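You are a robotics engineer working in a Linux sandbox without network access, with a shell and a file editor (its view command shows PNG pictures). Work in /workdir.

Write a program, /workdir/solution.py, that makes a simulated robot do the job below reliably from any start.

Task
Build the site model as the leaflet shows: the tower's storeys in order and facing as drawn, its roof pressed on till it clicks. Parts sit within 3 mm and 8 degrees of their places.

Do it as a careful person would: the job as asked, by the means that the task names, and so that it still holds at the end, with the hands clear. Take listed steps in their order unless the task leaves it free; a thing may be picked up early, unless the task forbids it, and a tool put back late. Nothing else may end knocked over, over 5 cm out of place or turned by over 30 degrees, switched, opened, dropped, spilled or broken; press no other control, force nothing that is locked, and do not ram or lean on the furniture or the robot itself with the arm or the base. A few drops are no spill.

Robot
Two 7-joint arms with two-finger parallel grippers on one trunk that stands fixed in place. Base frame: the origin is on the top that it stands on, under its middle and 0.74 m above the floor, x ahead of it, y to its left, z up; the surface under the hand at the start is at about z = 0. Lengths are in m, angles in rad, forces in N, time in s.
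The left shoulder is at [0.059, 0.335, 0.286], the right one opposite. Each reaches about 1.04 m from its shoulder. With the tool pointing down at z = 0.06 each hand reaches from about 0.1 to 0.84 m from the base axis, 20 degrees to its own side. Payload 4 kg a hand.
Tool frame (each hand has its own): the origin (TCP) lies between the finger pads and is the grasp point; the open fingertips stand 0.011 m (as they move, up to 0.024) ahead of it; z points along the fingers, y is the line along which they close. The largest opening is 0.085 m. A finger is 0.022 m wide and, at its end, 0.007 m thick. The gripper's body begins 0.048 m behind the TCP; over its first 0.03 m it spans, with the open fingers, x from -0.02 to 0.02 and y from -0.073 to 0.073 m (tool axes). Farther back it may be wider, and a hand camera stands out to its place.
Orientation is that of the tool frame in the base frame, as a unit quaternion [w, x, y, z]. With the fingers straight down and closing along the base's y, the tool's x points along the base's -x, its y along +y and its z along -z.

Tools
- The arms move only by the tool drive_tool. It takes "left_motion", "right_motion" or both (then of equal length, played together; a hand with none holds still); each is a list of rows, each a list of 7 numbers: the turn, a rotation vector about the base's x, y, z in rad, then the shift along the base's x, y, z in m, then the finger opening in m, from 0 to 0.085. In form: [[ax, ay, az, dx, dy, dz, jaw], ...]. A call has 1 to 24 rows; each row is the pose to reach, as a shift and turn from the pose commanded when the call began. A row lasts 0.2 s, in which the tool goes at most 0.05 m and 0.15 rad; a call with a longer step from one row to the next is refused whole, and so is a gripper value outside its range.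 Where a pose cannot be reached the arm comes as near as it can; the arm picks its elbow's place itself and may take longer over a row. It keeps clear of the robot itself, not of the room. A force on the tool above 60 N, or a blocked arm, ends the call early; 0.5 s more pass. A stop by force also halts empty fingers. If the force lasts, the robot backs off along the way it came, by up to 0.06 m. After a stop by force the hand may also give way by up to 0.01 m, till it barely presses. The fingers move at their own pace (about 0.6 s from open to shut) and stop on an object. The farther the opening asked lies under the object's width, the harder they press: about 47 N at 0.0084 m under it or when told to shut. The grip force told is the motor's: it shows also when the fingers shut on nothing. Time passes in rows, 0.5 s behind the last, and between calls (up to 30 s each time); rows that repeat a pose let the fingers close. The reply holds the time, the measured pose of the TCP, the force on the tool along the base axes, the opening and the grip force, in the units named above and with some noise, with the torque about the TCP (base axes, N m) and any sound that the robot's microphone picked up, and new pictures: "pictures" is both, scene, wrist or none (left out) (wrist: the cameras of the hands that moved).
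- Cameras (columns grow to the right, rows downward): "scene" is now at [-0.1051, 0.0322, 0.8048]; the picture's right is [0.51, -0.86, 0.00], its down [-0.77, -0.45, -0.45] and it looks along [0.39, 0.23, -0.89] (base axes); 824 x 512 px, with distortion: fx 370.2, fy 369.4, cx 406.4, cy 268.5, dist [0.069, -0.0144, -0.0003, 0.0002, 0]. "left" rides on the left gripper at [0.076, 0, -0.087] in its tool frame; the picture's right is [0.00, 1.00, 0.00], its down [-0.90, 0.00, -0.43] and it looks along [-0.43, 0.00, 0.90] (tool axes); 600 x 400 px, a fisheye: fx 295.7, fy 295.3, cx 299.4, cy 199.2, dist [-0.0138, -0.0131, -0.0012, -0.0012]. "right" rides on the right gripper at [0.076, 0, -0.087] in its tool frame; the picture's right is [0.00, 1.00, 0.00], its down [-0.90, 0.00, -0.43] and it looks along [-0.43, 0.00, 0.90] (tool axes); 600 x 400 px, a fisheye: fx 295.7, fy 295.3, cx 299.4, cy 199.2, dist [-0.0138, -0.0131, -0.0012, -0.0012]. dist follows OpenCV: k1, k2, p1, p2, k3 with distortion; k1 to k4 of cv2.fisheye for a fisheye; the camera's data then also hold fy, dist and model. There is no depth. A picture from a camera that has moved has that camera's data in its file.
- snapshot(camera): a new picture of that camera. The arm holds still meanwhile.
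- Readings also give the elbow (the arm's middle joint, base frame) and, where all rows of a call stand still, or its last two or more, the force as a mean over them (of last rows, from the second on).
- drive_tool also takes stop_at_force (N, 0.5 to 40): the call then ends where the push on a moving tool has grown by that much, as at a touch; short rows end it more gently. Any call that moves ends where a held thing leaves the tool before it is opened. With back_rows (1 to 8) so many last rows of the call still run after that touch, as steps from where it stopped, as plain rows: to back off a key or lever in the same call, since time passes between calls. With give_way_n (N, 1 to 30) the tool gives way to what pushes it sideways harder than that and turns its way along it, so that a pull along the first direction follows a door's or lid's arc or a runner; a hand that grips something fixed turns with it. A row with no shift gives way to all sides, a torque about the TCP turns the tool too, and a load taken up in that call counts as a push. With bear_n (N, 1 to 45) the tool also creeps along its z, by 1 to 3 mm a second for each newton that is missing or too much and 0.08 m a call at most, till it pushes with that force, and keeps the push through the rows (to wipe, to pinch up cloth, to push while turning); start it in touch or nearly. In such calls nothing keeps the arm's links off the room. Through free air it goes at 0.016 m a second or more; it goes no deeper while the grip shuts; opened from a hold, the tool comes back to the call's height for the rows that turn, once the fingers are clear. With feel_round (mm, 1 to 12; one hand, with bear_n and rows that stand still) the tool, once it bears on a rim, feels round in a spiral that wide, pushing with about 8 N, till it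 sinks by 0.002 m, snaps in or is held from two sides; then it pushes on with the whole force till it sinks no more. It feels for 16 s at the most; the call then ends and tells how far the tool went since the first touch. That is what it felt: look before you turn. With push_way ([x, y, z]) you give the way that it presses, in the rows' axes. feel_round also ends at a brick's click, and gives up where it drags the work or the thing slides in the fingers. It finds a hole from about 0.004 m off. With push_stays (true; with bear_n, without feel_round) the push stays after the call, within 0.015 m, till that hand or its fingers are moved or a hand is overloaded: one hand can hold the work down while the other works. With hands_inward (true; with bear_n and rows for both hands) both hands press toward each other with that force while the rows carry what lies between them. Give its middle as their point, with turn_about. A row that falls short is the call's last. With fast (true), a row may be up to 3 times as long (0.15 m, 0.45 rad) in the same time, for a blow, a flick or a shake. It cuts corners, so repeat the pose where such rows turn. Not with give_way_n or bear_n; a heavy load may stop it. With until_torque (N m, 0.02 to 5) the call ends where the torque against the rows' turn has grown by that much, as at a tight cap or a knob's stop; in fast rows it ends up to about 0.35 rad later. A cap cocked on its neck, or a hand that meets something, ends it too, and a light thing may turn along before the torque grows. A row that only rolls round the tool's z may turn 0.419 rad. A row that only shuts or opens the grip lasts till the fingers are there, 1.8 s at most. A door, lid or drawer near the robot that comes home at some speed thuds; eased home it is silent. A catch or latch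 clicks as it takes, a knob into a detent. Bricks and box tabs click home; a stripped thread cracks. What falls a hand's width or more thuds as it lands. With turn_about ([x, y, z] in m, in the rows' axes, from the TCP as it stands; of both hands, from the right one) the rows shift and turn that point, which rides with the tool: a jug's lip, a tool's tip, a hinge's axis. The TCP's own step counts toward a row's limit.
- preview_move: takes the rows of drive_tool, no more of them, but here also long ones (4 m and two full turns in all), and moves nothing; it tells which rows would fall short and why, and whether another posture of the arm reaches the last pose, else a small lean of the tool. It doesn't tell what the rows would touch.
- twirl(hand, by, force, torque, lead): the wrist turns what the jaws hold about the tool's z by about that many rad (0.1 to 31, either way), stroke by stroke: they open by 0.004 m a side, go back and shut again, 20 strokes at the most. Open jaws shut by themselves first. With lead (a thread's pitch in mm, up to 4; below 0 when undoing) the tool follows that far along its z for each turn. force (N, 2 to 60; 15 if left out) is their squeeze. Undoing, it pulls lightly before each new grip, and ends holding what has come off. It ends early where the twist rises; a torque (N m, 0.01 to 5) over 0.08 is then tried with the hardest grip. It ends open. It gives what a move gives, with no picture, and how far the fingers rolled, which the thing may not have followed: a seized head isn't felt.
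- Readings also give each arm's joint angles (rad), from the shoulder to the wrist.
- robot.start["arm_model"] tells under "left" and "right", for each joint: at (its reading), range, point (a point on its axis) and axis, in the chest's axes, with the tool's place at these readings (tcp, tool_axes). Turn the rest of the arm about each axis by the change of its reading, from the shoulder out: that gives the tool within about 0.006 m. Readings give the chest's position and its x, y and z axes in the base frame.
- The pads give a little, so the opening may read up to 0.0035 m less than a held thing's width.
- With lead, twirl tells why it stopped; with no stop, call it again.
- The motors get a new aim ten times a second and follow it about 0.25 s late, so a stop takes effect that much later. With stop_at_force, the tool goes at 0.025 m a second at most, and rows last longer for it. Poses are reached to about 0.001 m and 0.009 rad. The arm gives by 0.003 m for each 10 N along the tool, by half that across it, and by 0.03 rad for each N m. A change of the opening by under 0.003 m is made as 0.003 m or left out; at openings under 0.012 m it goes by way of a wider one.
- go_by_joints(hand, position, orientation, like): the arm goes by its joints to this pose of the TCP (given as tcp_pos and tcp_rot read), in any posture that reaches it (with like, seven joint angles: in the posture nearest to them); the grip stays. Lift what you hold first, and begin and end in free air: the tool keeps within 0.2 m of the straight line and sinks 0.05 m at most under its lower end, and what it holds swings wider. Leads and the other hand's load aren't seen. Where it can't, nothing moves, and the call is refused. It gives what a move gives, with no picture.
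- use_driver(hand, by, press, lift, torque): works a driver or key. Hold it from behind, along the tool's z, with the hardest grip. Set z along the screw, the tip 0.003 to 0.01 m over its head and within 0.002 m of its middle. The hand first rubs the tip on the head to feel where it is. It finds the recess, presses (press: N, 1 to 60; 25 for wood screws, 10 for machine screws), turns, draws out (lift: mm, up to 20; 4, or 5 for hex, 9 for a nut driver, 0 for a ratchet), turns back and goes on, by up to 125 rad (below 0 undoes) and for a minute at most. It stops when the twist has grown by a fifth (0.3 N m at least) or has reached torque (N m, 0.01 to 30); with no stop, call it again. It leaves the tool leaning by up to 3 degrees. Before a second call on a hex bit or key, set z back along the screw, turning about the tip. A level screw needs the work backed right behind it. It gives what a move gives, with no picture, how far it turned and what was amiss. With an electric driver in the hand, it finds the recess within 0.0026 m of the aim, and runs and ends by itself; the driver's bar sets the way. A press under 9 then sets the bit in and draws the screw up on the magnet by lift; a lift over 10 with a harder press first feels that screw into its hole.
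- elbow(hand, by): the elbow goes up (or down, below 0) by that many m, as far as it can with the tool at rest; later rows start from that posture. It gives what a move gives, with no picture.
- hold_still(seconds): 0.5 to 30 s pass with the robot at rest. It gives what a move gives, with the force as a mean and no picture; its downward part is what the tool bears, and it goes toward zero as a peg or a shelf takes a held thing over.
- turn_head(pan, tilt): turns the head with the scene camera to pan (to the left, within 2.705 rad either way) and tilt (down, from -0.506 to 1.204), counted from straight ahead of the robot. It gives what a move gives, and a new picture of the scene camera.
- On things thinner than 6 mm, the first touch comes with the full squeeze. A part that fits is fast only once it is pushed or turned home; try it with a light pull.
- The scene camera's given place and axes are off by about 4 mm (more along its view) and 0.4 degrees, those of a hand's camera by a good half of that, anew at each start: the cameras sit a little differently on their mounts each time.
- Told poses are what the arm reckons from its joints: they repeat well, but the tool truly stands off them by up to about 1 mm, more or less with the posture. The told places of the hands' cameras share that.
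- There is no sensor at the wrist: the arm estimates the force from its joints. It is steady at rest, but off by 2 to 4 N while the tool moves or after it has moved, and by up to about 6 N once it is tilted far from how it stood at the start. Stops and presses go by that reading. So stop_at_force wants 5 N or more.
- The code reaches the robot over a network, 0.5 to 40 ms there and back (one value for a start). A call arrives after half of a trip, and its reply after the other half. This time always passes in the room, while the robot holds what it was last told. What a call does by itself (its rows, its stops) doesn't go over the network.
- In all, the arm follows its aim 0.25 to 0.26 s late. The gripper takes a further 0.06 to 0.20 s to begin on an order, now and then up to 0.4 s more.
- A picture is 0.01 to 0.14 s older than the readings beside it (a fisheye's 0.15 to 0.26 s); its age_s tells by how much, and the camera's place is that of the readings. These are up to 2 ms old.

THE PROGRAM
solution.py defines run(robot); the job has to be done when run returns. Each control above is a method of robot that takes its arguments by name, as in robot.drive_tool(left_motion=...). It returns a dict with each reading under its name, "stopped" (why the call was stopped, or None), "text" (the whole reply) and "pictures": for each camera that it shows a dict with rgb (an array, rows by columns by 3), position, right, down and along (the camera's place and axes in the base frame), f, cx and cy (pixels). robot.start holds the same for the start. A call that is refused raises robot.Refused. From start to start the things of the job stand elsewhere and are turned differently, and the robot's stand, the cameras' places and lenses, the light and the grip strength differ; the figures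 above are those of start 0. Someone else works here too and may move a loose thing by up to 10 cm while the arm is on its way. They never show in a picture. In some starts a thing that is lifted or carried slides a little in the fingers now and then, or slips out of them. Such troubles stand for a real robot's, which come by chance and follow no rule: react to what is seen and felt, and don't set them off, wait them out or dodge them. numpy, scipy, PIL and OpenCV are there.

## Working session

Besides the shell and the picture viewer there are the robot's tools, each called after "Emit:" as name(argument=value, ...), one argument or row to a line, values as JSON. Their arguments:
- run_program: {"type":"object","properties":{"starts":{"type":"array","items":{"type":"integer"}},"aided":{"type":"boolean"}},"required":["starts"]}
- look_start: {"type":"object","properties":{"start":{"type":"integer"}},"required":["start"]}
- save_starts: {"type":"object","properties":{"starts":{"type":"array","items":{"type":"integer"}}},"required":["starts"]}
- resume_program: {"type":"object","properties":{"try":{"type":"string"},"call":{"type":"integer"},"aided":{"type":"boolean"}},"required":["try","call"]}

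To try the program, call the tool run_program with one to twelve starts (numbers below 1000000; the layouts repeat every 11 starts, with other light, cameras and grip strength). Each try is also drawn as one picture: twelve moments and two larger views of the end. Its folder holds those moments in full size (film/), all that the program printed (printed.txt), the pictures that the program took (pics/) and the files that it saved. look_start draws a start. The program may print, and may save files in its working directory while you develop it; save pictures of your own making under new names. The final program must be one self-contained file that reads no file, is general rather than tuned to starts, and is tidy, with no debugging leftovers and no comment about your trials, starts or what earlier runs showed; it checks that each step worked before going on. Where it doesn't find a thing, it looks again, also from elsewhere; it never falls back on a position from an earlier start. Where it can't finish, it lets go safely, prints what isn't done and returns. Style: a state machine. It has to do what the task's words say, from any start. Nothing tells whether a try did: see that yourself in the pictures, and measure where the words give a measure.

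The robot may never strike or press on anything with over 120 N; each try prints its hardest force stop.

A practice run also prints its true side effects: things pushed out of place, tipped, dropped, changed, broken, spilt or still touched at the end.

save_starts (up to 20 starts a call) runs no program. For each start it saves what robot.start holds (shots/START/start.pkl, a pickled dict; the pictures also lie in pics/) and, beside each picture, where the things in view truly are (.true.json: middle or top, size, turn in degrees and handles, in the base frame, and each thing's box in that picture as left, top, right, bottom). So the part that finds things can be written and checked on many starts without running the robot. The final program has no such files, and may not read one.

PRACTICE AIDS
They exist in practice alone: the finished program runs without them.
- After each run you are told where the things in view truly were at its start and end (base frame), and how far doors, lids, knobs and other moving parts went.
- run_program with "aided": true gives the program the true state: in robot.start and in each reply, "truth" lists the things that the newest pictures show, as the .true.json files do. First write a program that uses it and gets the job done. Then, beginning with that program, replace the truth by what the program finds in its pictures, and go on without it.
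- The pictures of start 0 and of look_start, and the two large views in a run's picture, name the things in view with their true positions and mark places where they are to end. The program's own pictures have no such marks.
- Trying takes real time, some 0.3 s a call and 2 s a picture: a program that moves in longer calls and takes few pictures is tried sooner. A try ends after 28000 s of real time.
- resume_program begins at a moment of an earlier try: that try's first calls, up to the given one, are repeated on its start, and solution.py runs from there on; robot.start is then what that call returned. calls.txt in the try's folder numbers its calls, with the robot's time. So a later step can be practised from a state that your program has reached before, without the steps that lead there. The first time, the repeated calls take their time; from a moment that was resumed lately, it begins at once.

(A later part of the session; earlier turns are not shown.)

```bash
cd /workdir; wc -l src/*; cat runs/010_start0/printed.txt | tail -80
```

```text
   90 src/a_geometry.py
  156 src/b_kit.py
  119 src/c_view.py
  145 src/d_fit.py
  103 src/e_hand.py
  111 src/f_parts.py
  113 src/g_arm.py
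   57 src/h_plan.py
  162 src/i_find.py
  101 src/j_drive.py
  498 src/k_build.py
   65 src/z_debug.py
 1720 total
      ~ left joints allow a turn about the tool's z of: [6.283, -0.524]
      ~ left joints allow a turn about the tool's z of: [6.109, -0.524]
      ~ left joints allow a turn about the tool's z of: [6.283, -0.349]
[  0.0] survey (cpu 11.4) mount [-3.39  1.25 -2.9  -0.26  0.09  0.06] feet [0.5  0.5  0.5  0.5  0.5  0.52 0.52 0.52 0.5  0.5  0.5 ]
    yellow [419. 178.  28.] yaw -166 tilt 0 m0.89 c0.90
    purple [182. -14.  26.] yaw 3 tilt 12 m0.67 c0.81
    pink [415. 329.  16.] yaw 95 tilt 1 m0.74 c0.92
    green [219.  95.  32.] yaw 9 tilt 0 m0.73 c0.69
    green [159.  88.  24.] yaw 9 tilt 0 m0.82 c0.36
    green [111. 169.  24.] yaw 9 tilt 0 m0.81 c0.31
    orange [454. 496.  19.] yaw 154 tilt 11 m0.85 c0.99
    teal [140. 466.  11.] yaw -33 tilt 0 m0.68 c0.52
    blue [358. 646.  18.] yaw -61 tilt 9 m0.69 c0.58
    red [229. 622.  26.] yaw 171 tilt 1 m0.78 c0.72
    white [ 38. 484.  11.] yaw 36 tilt 0 m0.87 c0.88
    white [292. 484.  20.] yaw 8 tilt 0 m0.77 c0.86
[ 52.9] choose (cpu 0.3) yellow left cost 1.8 w58 tilt 7 direct
      ~ left joints allow a turn about the tool's z of: [6.283, -2.094]
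[ 52.9] reach (cpu 0.4) m0.99 c0.97 q [ 0.05  0.51 -0.36  2.06  0.11  0.53 -2.25] dq [-0.26  0.03 -0.36 -0.01  0.35 -0.01 -0.34]
      ~ left joints allow a turn about the tool's z of: [6.283, -2.094]
      ~ left joints allow a turn about the tool's z of: [6.283, -2.094]
      ~ left joints allow a turn about the tool's z of: [6.283, -2.094]
      ~ left joints allow a turn about the tool's z of: [6.283, -2.094]
[ 67.7] grip (cpu 0.0) opening 58.0 force 28
      ~ left joints allow a turn about the tool's z of: [4.887, -2.793]
      ~ left joints allow a turn about the tool's z of: [4.887, -4.189]
[ 74.8] carry_over (cpu 0.0)  q [-0.25  0.56 -0.75  2.2   0.5   0.7  -0.85] dq [-0.55  0.13 -0.75 -0.02  0.56  0.08 -0.6 ]
      ~ left joints allow a turn about the tool's z of: [4.887, -4.189]
[ 81.3] align (cpu 0.4) m0.81 c9.00 inhand [ 0.98  0.29  0.22  0.67 -0.02 -0.06]
      ~ left joints allow a turn about the tool's z of: [4.887, -4.189] / stopped in row 7 (left hand): the force on the tool changed by as much as was asked; the commanded pose now lies on the row's line, as far along as the tool got
    probe: tool-seat [-0.09 -0.25  1.38  0.19 -0.13  0.17] F [-0.8, -0.4, -0.7] True
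      ~ left joints allow a turn about the tool's z of: [4.887, -4.189] / stopped in row 2 (left hand): the force on the tool changed by as much as was asked; the commanded pose now lies on the row's line, as far along as the tool got
    down: tool-seat [ 0.01 -0.15  1.38  0.19 -0.13  0.17] F [-0.2, -0.5, -0.4] True
      ~ left joints allow a turn about the tool's z of: [4.887, -4.189] / stopped in row 2 (left hand): the force on the tool changed by as much as was asked; the commanded pose now lies on the row's line, as far along as the tool got
    down: tool-seat [ 0.01 -0.25  1.28  0.19 -0.13  0.17] F [-0.6, -0.1, 0.3] True
      ~ left joints allow a turn about the tool's z of: [4.887, -4.189] / stopped in row 2 (left hand): the force on the tool changed by as much as was asked; the commanded pose now lies on the row's line, as far along as the tool got
    down: tool-seat [ 0.11 -0.25  1.18  0.3  -0.13  0.05] F [-0.6, 0.3, -0.3] True
    seated: tool-seat [ 0.11 -0.25  1.18  0.3  -0.13  0.05] F [-0.6, 0.3, -0.3] seen [-0.22 -0.33  1.25  0.03  0.91  0.71] m0.74/0.89
[ 82.8] insert (cpu 0.2) 
      ~ left joints allow a turn about the tool's z of: [4.887, -4.189]
      ~ left joints allow a turn about the tool's z of: [4.887, -4.363]
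    after: tool-seat [-0.39 -0.15 45.78 -0.04  0.1   0.07] F [-2.8, -2.1, -1.7] 
[ 88.6] release (cpu 0.1) 
[ 91.6] choose (cpu 0.5) purple left cost 2.2 w50 tilt 15 direct
      ~ left joints allow a turn about the tool's z of: [5.585, -2.618]
[ 91.6] reach (cpu 0.4) m0.88 c0.81 q [ 0.7   0.62 -0.72  2.03  0.53  0.73 -1.8 ] dq [-0.5   0.13 -0.72 -0.02  0.6   0.09 -0.59]
      ~ left joints allow a turn about the tool's z of: [5.585, -2.618]
      ~ left joints allow a turn about the tool's z of: [5.585, -2.793]
      ~ left joints allow a turn about the tool's z of: [5.585, -2.793]
      ~ left joints allow a turn about the tool's z of: [5.585, -2.618]
[ 95.9] grip (cpu 0.0) opening 49.6 force 27
      ~ left joints allow a turn about the tool's z of: [4.887, -4.712]
[102.5] carry_over (cpu 0.0)  q [-0.14  0.63 -0.95  2.29  0.61  0.83 -0.74] dq [-0.69  0.22 -0.95 -0.02  0.62  0.16 -0.74]
      ~ left joints allow a turn about the tool's z of: [4.712, -4.712]
[106.8] align (cpu 0.4) m0.88 c9.00 inhand [-0.06 -0.02 -1.15  0.5  -0.13 -0.36]
      ~ left joints allow a turn about the tool's z of: [4.712, -4.712] / stopped in row 7 (left hand): the force on the tool changed by as much as was asked; the commanded pose now lies on the row's line, as far along as the tool got
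    probe: tool-seat [ 0.05  0.03  0.85  0.2  -0.11  0.06] F [-0.2, 0.4, 0.5] True
    seated: tool-seat [ 0.05  0.03  0.85  0.2  -0.11  0.06] F [-0.2, 0.4, 0.5] seen [ 0.2  -0.11  0.8   0.13  0.24  0.28] m0.70/0.83
[108.4] insert (cpu 0.2) 
      ~ left joints allow a turn about the tool's z of: [4.712, -4.712]
      ~ left joints allow a turn about the tool's z of: [4.887, -4.712]
    after: tool-seat [-0.45  0.13 45.55  0.17 -0.22  0.05] F [0.1, -0.8, -2.6] 
[110.6] release (cpu 0.0) 
[113.7] choose (cpu 0.3) pink right cost 5.3 w18 tilt -7 direct
reach: no clear way
      ~ left joints allow a turn about the tool's z of: [4.887, -4.712]
      ~ left joints allow a turn about the tool's z of: [4.887, -2.967]
[113.7] recover (cpu 0.1) 
[116.7] choose (cpu 0.2) pink right cost 5.3 w18 tilt -7 direct
reach: no clear way
      ~ left joints allow a turn about the tool's z of: [4.887, -2.967]
      ~ left joints allow a turn about the tool's z of: [4.887, -2.967]
[116.7] recover (cpu 0.1) 
[119.5] choose (cpu 0.2) pink right cost 5.3 w18 tilt -7 direct
reach: no clear way
      ~ left joints allow a turn about the tool's z of: [4.887, -2.967]
      ~ left joints allow a turn about the tool's z of: [4.712, -2.967]
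[119.5] recover (cpu 0.1) 
[122.2] choose (cpu 0.2) pink right cost 5.3 w18 tilt -7 direct
reach: no clear way
```

```bash
cd /workdir; cat src/g_arm.py src/h_plan.py
```

```text
# ------------------------------------------------------------------ the arm

class Chain:
    """The joints of one arm. All postures planned here keep the third joint at zero, elbow up."""

    LOW = np.array([-2.6, -0.7, -0.1, 0.35, -2.2, 0.15, -2.85])
    HIGH = np.array([2.6, 1.6, 0.1, 2.46, 2.2, 1.95, 2.85])

    def __init__(self, model, chest):
        axes, points = np.array(model['axis'], float), np.array(model['point']) + chest
        tool = frame(np.array(model['tcp']) + chest, Rotation.from_matrix(np.array(model['tool_axes']).T).as_matrix())
        for joint in reversed(range(7)):
            undo = self._about(points[joint], unit(axes[joint]) * -model['at'][joint])
            points[joint:], axes[joint:], tool = carry(undo, points[joint:]), axes[joint:] @ undo[:3, :3].T, undo @ tool
        self.points, self.axes, self.tool = points, unit(axes), tool
        self.foot = points[0] * (1, 1, 0)

    @staticmethod
    def _about(point, vector):
        axes = turn(vector)
        return frame(point - axes @ point, axes)

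    def forward(self, angles):
        """Tool poses, and the places of shoulder, elbow and wrist, for rows of joint angles."""
        pose, places = np.eye(4), []
        for joint, (point, axis) in enumerate(zip(self.points, self.axes)):
            pose = pose @ self._about(point, angles[:, joint, None] * axis)
            if joint % 2:
                places.append(carry(pose, point))
        return pose @ self.tool, places

    def solve(self, tools):
        """Joint angles for tool poses, and how far (rad) they stay within the joints' ranges."""
        shoulder, elbow, wrist = self.points[[1, 3, 5]]
        upper, fore = elbow[2] - shoulder[2], wrist[2] - elbow[2]
        goal = carry(tools @ inverse(self.tool), wrist) - (*self.foot[:2], shoulder[2])
        out, aside = np.hypot(goal[:, 0], goal[:, 1]) + 1e-9, wrist[1] - self.foot[1]
        swing = np.arctan2(goal[:, 1], goal[:, 0]) - np.arcsin(np.clip(aside / out, -1, 1))
        bend = np.arccos(np.clip((out ** 2 + goal[:, 2] ** 2 - upper ** 2 - fore ** 2) / (2 * upper * fore), -1, 1))
        lean = np.arctan2(out, goal[:, 2]) - np.arctan2(fore * np.sin(bend), upper + fore * np.cos(bend))
        forearm = turn(swing[:, None] * Z) @ turn((lean + bend)[:, None] * Y)
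        rest = np.swapaxes(forearm, 1, 2) @ tools[:, :3, :3] @ self.tool[:3, :3].T
        angles = np.c_[swing, lean, 0 * lean, bend, np.arctan2(rest[:, 1, 2], rest[:, 0, 2]),
                       np.arccos(np.clip(rest[:, 2, 2], -1, 1)), np.arctan2(rest[:, 2, 1], -rest[:, 2, 0])]
        angles[:, ::2] *= np.sign(self.axes[::2, 2])
        return angles, np.delete(np.minimum(angles - self.LOW, self.HIGH - angles), 2, 1).min(1)

    def links(self, angles):
        """Upper arm, forearm and wrist as blocks: first all upper arms, then all forearms, then all wrists."""
        shoulder, elbow, wrist = self.forward(angles)[1]
        return Blocks.rod(shoulder, elbow, 0.055) + Blocks.rod(elbow, wrist, 0.055) + Blocks.rod(wrist, wrist, 0.068)

    def pedestal(self):
        shoulder = self.foot + Z * self.points[1, 2]
        return Blocks.rod(self.foot - 0.1 * Z, shoulder, 0.055) + Blocks.rod(shoulder, shoulder, 0.085)


class Room:
    """What one arm has to keep clear of: small things that it works among, and large ones that it only passes."""

    def __init__(self, chain, small, large):
        self.chain, self.large = chain, large
        self.all = small + large + chain.pedestal()

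    def check(self, tools, hand, least=0.0):
        """For each tool pose: joint angles, their room within the ranges, and the room around arm and hand."""
        angles, slack = self.chain.solve(tools)
        room, live = np.full(len(tools), -1.0), slack > 0
        if live.any():
            room[live] = self.chain.links(angles[live]).gaps(self.large).reshape(3, -1).min(0)
        for blocks in (hand[:2], hand[2:]):
            live &= room > least
            room[live] = np.minimum(room[live], clearance(blocks, tools[live], self.all, far=0.015))
        return angles, slack, room

    def route(self, start, goal, hand, headroom):
        """Legs of tool poses from start to goal, as low as is safe but over the headroom on long ways; or None."""
        ends = np.array([start, goal])
        angles, _ = self.chain.solve(ends)
        end_room = clearance(hand, ends, self.all)
        count = int(np.abs(angles[1] - angles[0]).max() / 0.06 + np.linalg.norm(difference(goal, start)[:3]) / 0.02) + 2
        sweep = self.chain.forward(np.linspace(*angles, count))[0]
        sweep[0], sweep[-1] = start, goal
        outward = unit((sweep[:, :3, 3] - self.chain.foot) * (1, 1, 0))
        lowest = ends[:, 2, 3].min()
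        if np.linalg.norm((goal - start)[:2, 3]) > 0.03:
            floor = Blocks.of((-2000, 2000), (-2000, 2000), (-2000, -1000))
            lowest = max(lowest, headroom + (sweep[:, 2, 3] + 1 - clearance(hand, sweep, floor, far=3)).max())
        levels = lowest + np.arange(0, 0.3, 0.025)
        detours = sorted(((level, out) for level in levels for out in (0, 0.04, 0.09, -0.05)),
                         key=lambda detour: detour[0] + 0.7 * abs(detour[1]))
        for level, out in detours:
            middle = shifted(sweep, np.maximum(level - sweep[:, 2, 3:], 0) * Z + out * outward)
            path = np.concatenate([line(start, middle[0]), middle, line(middle[-1], goal)])
            away = np.linalg.norm(path[:, None, :3, 3] - ends[:, :3, 3], axis=2)
            needed = np.minimum(0.014, (end_room + 0.25 * away).min(1) - 1.5 * MM)
            posture, slack = self.chain.solve(path)
            if slack.min() < min(0, slack[0], slack[-1]) - 0.04 or np.abs(np.diff(posture, axis=0)).max() > 0.5:
                continue
            if (self.chain.links(posture).gaps(self.large).reshape(3, -1).min(0) > np.minimum(needed, 0)).all() and all(
                    (clearance(hand, path[part], self.all, far=0.015) >= needed[part]).all()
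                    for part in (slice(0, None, 4), slice(None))):
                return [line(start, middle[0]), middle, line(middle[-1], goal)]
        return None


def line(start, goal, step=0.015):
    """Poses on the straight way from start to goal, both included."""
    change = difference(goal, start)
    share = np.linspace(0, 1, int(max(np.linalg.norm(change[:3]) / step, np.linalg.norm(change[3:]) / 0.06)) + 2)[:, None]
    return frame(start[:3, 3] + share * change[:3], turn(share * change[3:]) @ start[:3, :3])


# ------------------------------------------------------------------ choosing a grip

STEEPEST = 62 * DEG
FINGER_GAP, RELEASE_GAP = 6.5 * MM, 3.5 * MM


def opened(width, gap):
    return min(WIDEST, width + 2 * gap)


def holding_costs(room, kind, poses, gap, rows=slice(None), here=None):
    """What it costs to hold the part at each pose by each grip, and to open the fingers there by the gap."""
    grips, widths = kind.grips[0][rows], kind.grips[1][rows]
    tools = poses[:, None] @ grips
    costs = np.full(tools.shape[:2], np.inf)
    usable = (-tools[..., 2, 2] > np.cos(STEEPEST)) & (np.abs(tools[..., 2, 1]) < 0.55)
    for width in np.unique(widths):
        chosen = usable & (widths == width)
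        if not chosen.any():
            continue
        shut = hand_blocks(width)
        angles, slack, room_left = room.check(tools[chosen], shut[:1] + shut[2:3] + hand_blocks(opened(width, gap)), 1.5 * MM)
        cost = (np.arccos(np.clip(-tools[chosen][:, 2, 2], -1, 1)) ** 2 + 1.5 * ramp(slack, 0.2, 0)
                + 3 * ramp(room_left, 4 * MM, 1.5 * MM) + 0.7 * ramp(room_left, 12 * MM, 3 * MM))
        if here is not None:
            cost += 0.15 * np.abs(angles - here).max(1)
        costs[chosen] = np.where(room_left > 1.5 * MM, cost, np.inf)
    return costs


def grip_costs(room, kind, twins, gap, here=None):
    """For each grip: its cost at the best of poses that all look the same, and which of them that is."""
    costs = holding_costs(room, kind, twins, gap, here=here)
    return costs.min(0), costs.argmin(0)


def stage_costs(room, kind, stages, other_end, gap):
    """For each stage and grip: the cost of holding the part there, added to the grip's cost at its other end."""
    costs = np.full((len(stages), len(other_end)), np.inf)
    bins = np.unique(np.c_[kind.grips[0][:, :3, 1:3].reshape(-1, 6).round(2), kind.grips[1]], axis=0, return_inverse=True)[1].ravel()
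    order = np.lexsort((other_end, bins))
    rank = np.arange(len(order)) - np.searchsorted(bins[order], bins[order])
    rows = order[(rank < 6) & np.isfinite(other_end[order])]
    if len(rows):
        costs[:, rows] = holding_costs(room, kind, stages, gap, rows) + other_end[rows]
    return costs


def view_costs(kind):
    """How badly each grip lets the hand's camera see the part's foot."""
    grips = kind.grips[0]
    slant = np.arccos(unit(carry(grips, CAMERA) - kind.shape.middle)[:, 2])
    if kind.least_view:
        return np.where(slant > kind.least_view, ramp(slant, kind.least_view + 0.2, kind.least_view), np.inf)
    return 1.5 * ramp(slant, 60 * DEG, 90 * DEG)
```

```bash
cd /workdir; cat src/j_drive.py; cat src/z_debug.py; cat dev/mk.sh
```

```text
# ------------------------------------------------------------------ driving an arm

class Trouble(Exception):
    """A step did not go as planned."""


class Slipped(Trouble):
    """The part has left the fingers."""


class Arm:
    """One arm with its hand and camera. Moves are given as poses of the tool in the base frame."""

    def __init__(self, robot, name):
        self.robot, self.name, self.reading = robot, name, robot.start
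        self.chain = Chain(robot.start['arm_model'][name], np.array(robot.start['chest position']))
        self.jaw = min(self.opening, WIDEST)
        self.mount, self.calibrated = np.eye(4), False

    def read(self, what):
        return self.reading[f'{self.name}_{what}']

    @property
    def tool(self):
        return frame(self.read('tcp_pos'), Rotation.from_quat(np.roll(self.read('tcp_rot'), -1)).as_matrix())

    @property
    def angles(self):
        return np.array(self.read('joint angles'))

    @property
    def opening(self):
        return self.read('opening')

    def view(self, picture):
        return View(picture, self.mount, (hand_shape(min(self.opening, WIDEST)), self.tool))

    def look(self):
        return self.view(self.robot.snapshot(camera=self.name)['pictures'][self.name])

    def play(self, poses, **options):
        """One call of drive_tool through the poses. Tells why it stopped early, if it did."""
        here = self.tool
        rows = [[*map(float, np.roll(difference(pose, here), 3)), float(self.jaw)] for pose in poses]
        self.reading = self.robot.drive_tool(**{f'{self.name}_motion': rows}, **options)
        stopped = self.reading['stopped']
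        if stopped and 'left the tool' in stopped:
            raise Slipped('the part slipped out of the fingers')
        return stopped

    def rows(self, legs, step):
        """The legs of a way, cut into rows no longer than step, with a pause at each corner."""
        rows, last = [], self.tool
        for leg in legs:
            leg = np.concatenate([line(a, b, step / 4) for a, b in zip([last, *leg], leg)])
            count = len(rows)
            for pose, following in zip(leg, leg[1:]):
                change = difference(following, last)
                if np.linalg.norm(change[:3]) > step or np.linalg.norm(change[3:]) > 0.14:
                    rows.append(pose)
                    last = pose
            last = leg[-1]
            rows += [last] * (1 + (len(rows) > count))
        return rows

    def follow(self, legs, step=0.04):
        """Move through free air along the legs, each a row of poses, and come to rest."""
        rows = self.rows(legs, step) + [legs[-1][-1]]
        while rows:
            batch = self.rows([rows[:1]], step)[:-1] + rows[:22]
            stopped = self.play(batch[:24])
            rows = rows[22 - max(0, len(batch) - 24):]
            miss = difference(batch[:24][-1], self.tool)
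            if stopped or np.linalg.norm(miss[:3]) > 8 * MM or np.linalg.norm(miss[3:]) > 4 * DEG:
                raise Trouble(f'the {self.name} arm did not get through ({stopped or "it fell short"})')

    def go(self, goal, step=0.02):
        self.follow([goal[None]], step)

    def feel(self, goal, force, step=0.005):
        """Move straight to the goal, but stop at a touch. Tells whether it touched."""
        way = line(self.tool, goal, max(step, np.linalg.norm(difference(goal, self.tool)[:3]) / 21))[1:]
        return bool(self.play(way[-24:], stop_at_force=force))

    def set_jaw(self, opening):
        self.jaw = float(np.clip(opening, 0, WIDEST))
        self.play([self.tool] * 2)

    def mend_posture(self):
        """Bring the elbow back over the arm if it has wandered off."""
        wanted = self.chain.solve(self.tool[None])[0]
        planned, actual = self.chain.forward(wanted)[1][1], self.chain.forward(self.angles[None])[1][1]
        if np.linalg.norm(planned - actual) > 0.05 or np.abs(wanted - self.angles)[0, 3:].max() > 0.5:
            quaternion = np.roll(Rotation.from_matrix(self.tool[:3, :3]).as_quat(), 1)
            try:
                self.reading = self.robot.go_by_joints(hand=self.name, position=self.tool[:3, 3].tolist(),
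                                                       orientation=quaternion.tolist(), like=wanted[0].tolist())
            except self.robot.Refused:
                pass


# ---- development only
import pickle as _pk, time as _tm, traceback as _tb
np.set_printoptions(precision=2, suppress=True, linewidth=200)
_LOG = []
_B = [None]
def _dd(a, b): return difference(a, b) * np.r_[1e3, 1e3, 1e3, 57.3, 57.3, 57.3]
def _wrap_state(name):
    f = getattr(Builder, name)
    def g(self):
        _B[0] = self; self._state = name
        t = max(a.reading['time'] for a in self.arms); c = _tm.process_time()
        r = f(self)
        m = self.move; o = ''
        if name == 'choose' and m and r == self.reach:
            o = '%s %s cost %.1f w%d tilt %d %s' % (m.kind.colour, m.arm.name, m.cost, m.width * 1e3, np.arccos(-m.grip[2, 2]) / DEG * -np.sign(m.grip[2, 0]), 'direct' if m.place else 'STAGE %s' % m.goal[:3, 3])
        if name == 'survey':
            o = 'mount %s feet %s' % (_dd(self.arm.mount, np.eye(4)), self.bench.feet + self.bench.board[0, 3])
            for th in self.things:
                e = th.estimate; o += '\n    %s %s yaw %d tilt %d m%.2f c%.2f' % (th.kind.colour, (carry(e.pose, th.kind.shape.middle) * 1e3).round(), np.arctan2(e.pose[1, 0], e.pose[0, 0]) / DEG, np.arccos(min(1, e.pose[2, 2])) / DEG, e.match, e.colour)
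        if name in ('reach', 'align') and m: o = 'm%.2f c%.2f' % (m.thing.estimate.match, getattr(m.thing.estimate, 'colour', 9))
        if name == 'align': o += ' inhand %s' % _dd(m.thing.estimate.pose, inverse(m.grip))
        if name == 'grip': o = 'opening %.1f force %.0f' % (self.arm.opening * 1e3, self.arm.read('grip_force'))
        if self.arm and name in ('reach', 'carry_over'): o += ' q %s dq %s' % (self.arm.angles, self.arm.angles - self.arm.chain.solve(self.arm.tool[None])[0][0])
        print('[%5.1f] %s (cpu %.1f) %s' % (t, name, _tm.process_time() - c, o))
        return r
    g.__name__ = name
    setattr(Builder, name, g)
for _n in 'find_bench survey choose search reach grip carry_over set_down align insert release recover finish verify press lower'.split():
    if hasattr(Builder, _n): _wrap_state(_n)
_look = Arm.look
def _look2(self):
    r = self.robot.snapshot(camera=self.name); b = _B[0]; p = dict(r['pictures'][self.name])
    p['jpg'] = cv2.imencode('.png', p['rgb'])[1]; rgb = p.pop('rgb')
    m = b.move
    _LOG.append(dict(state=b._state, pic=p, truth=r.get('truth'), tool=self.tool, opening=self.opening, mount=self.mount, arm=self.name, time=self.reading['time'],
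                     plate=b.bench.plate.pose if b.bench else None, board=b.bench.board if b.bench else None, feet=b.bench.feet if b.bench else None,
                     things=[(next(n for n, k in b.kinds.items() if k is t.kind), b.pose_of(t), t.place is not None, t is b.held, m is not None and t is m.thing) for t in b.things],
                     goal=m.goal if m and m.place else None))
    return self.view(r['pictures'][self.name])
Arm.look = _look2
_play = Arm.play
def _play2(self, poses, **o):
    try: return _play(self, poses, **o)
    finally:
        t = self.reading['text']; extra = [l for l in t.split('\n') if not l.startswith(('left_', 'right_', 'time', 'chest', 'head', 'done', 'truth'))]
        if extra: print('      ~', ' / '.join(extra)[:330])
Arm.play = _play2
def _note(self, what, value):
    a = self.arm; o = ''
    if isinstance(value, View):
        _LOG[-1]['state'] = what
        if self.held:
            e = fit([value], self.held.kind.shape, Estimate(self.held.estimate.pose, spread(2, 3)).moved(a.tool))
            p = fit([value], self.plate_shape, Estimate(self.bench.plate.pose, spread((2, 2, .8), (.2, .2, 1))), self.bodies('plate'))
            o = 'seen %s m%.2f/%.2f' % (_dd(e.pose, p.pose @ self.move.goal), e.match, p.match)
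    else: o = str(value)
    print('    %s: tool-seat %s F %s %s' % (what, _dd(a.tool, self.seat) if hasattr(self, 'seat') else '', a.read('contact_force'), o))
Builder.note = _note
_run = run
def run(robot):
    try: _run(robot)
    except Exception: print(_tb.format_exc())
    finally: _pk.dump(_LOG, open('log.pkl', 'wb'))
#!/bin/sh
cd /workdir; if [ "$1" = final ]; then cat src/[a-y]_*.py > solution.py; else cat src/[a-z]_*.py > solution.py; fi; python3 -m py_compile solution.py && wc -l solution.py
```

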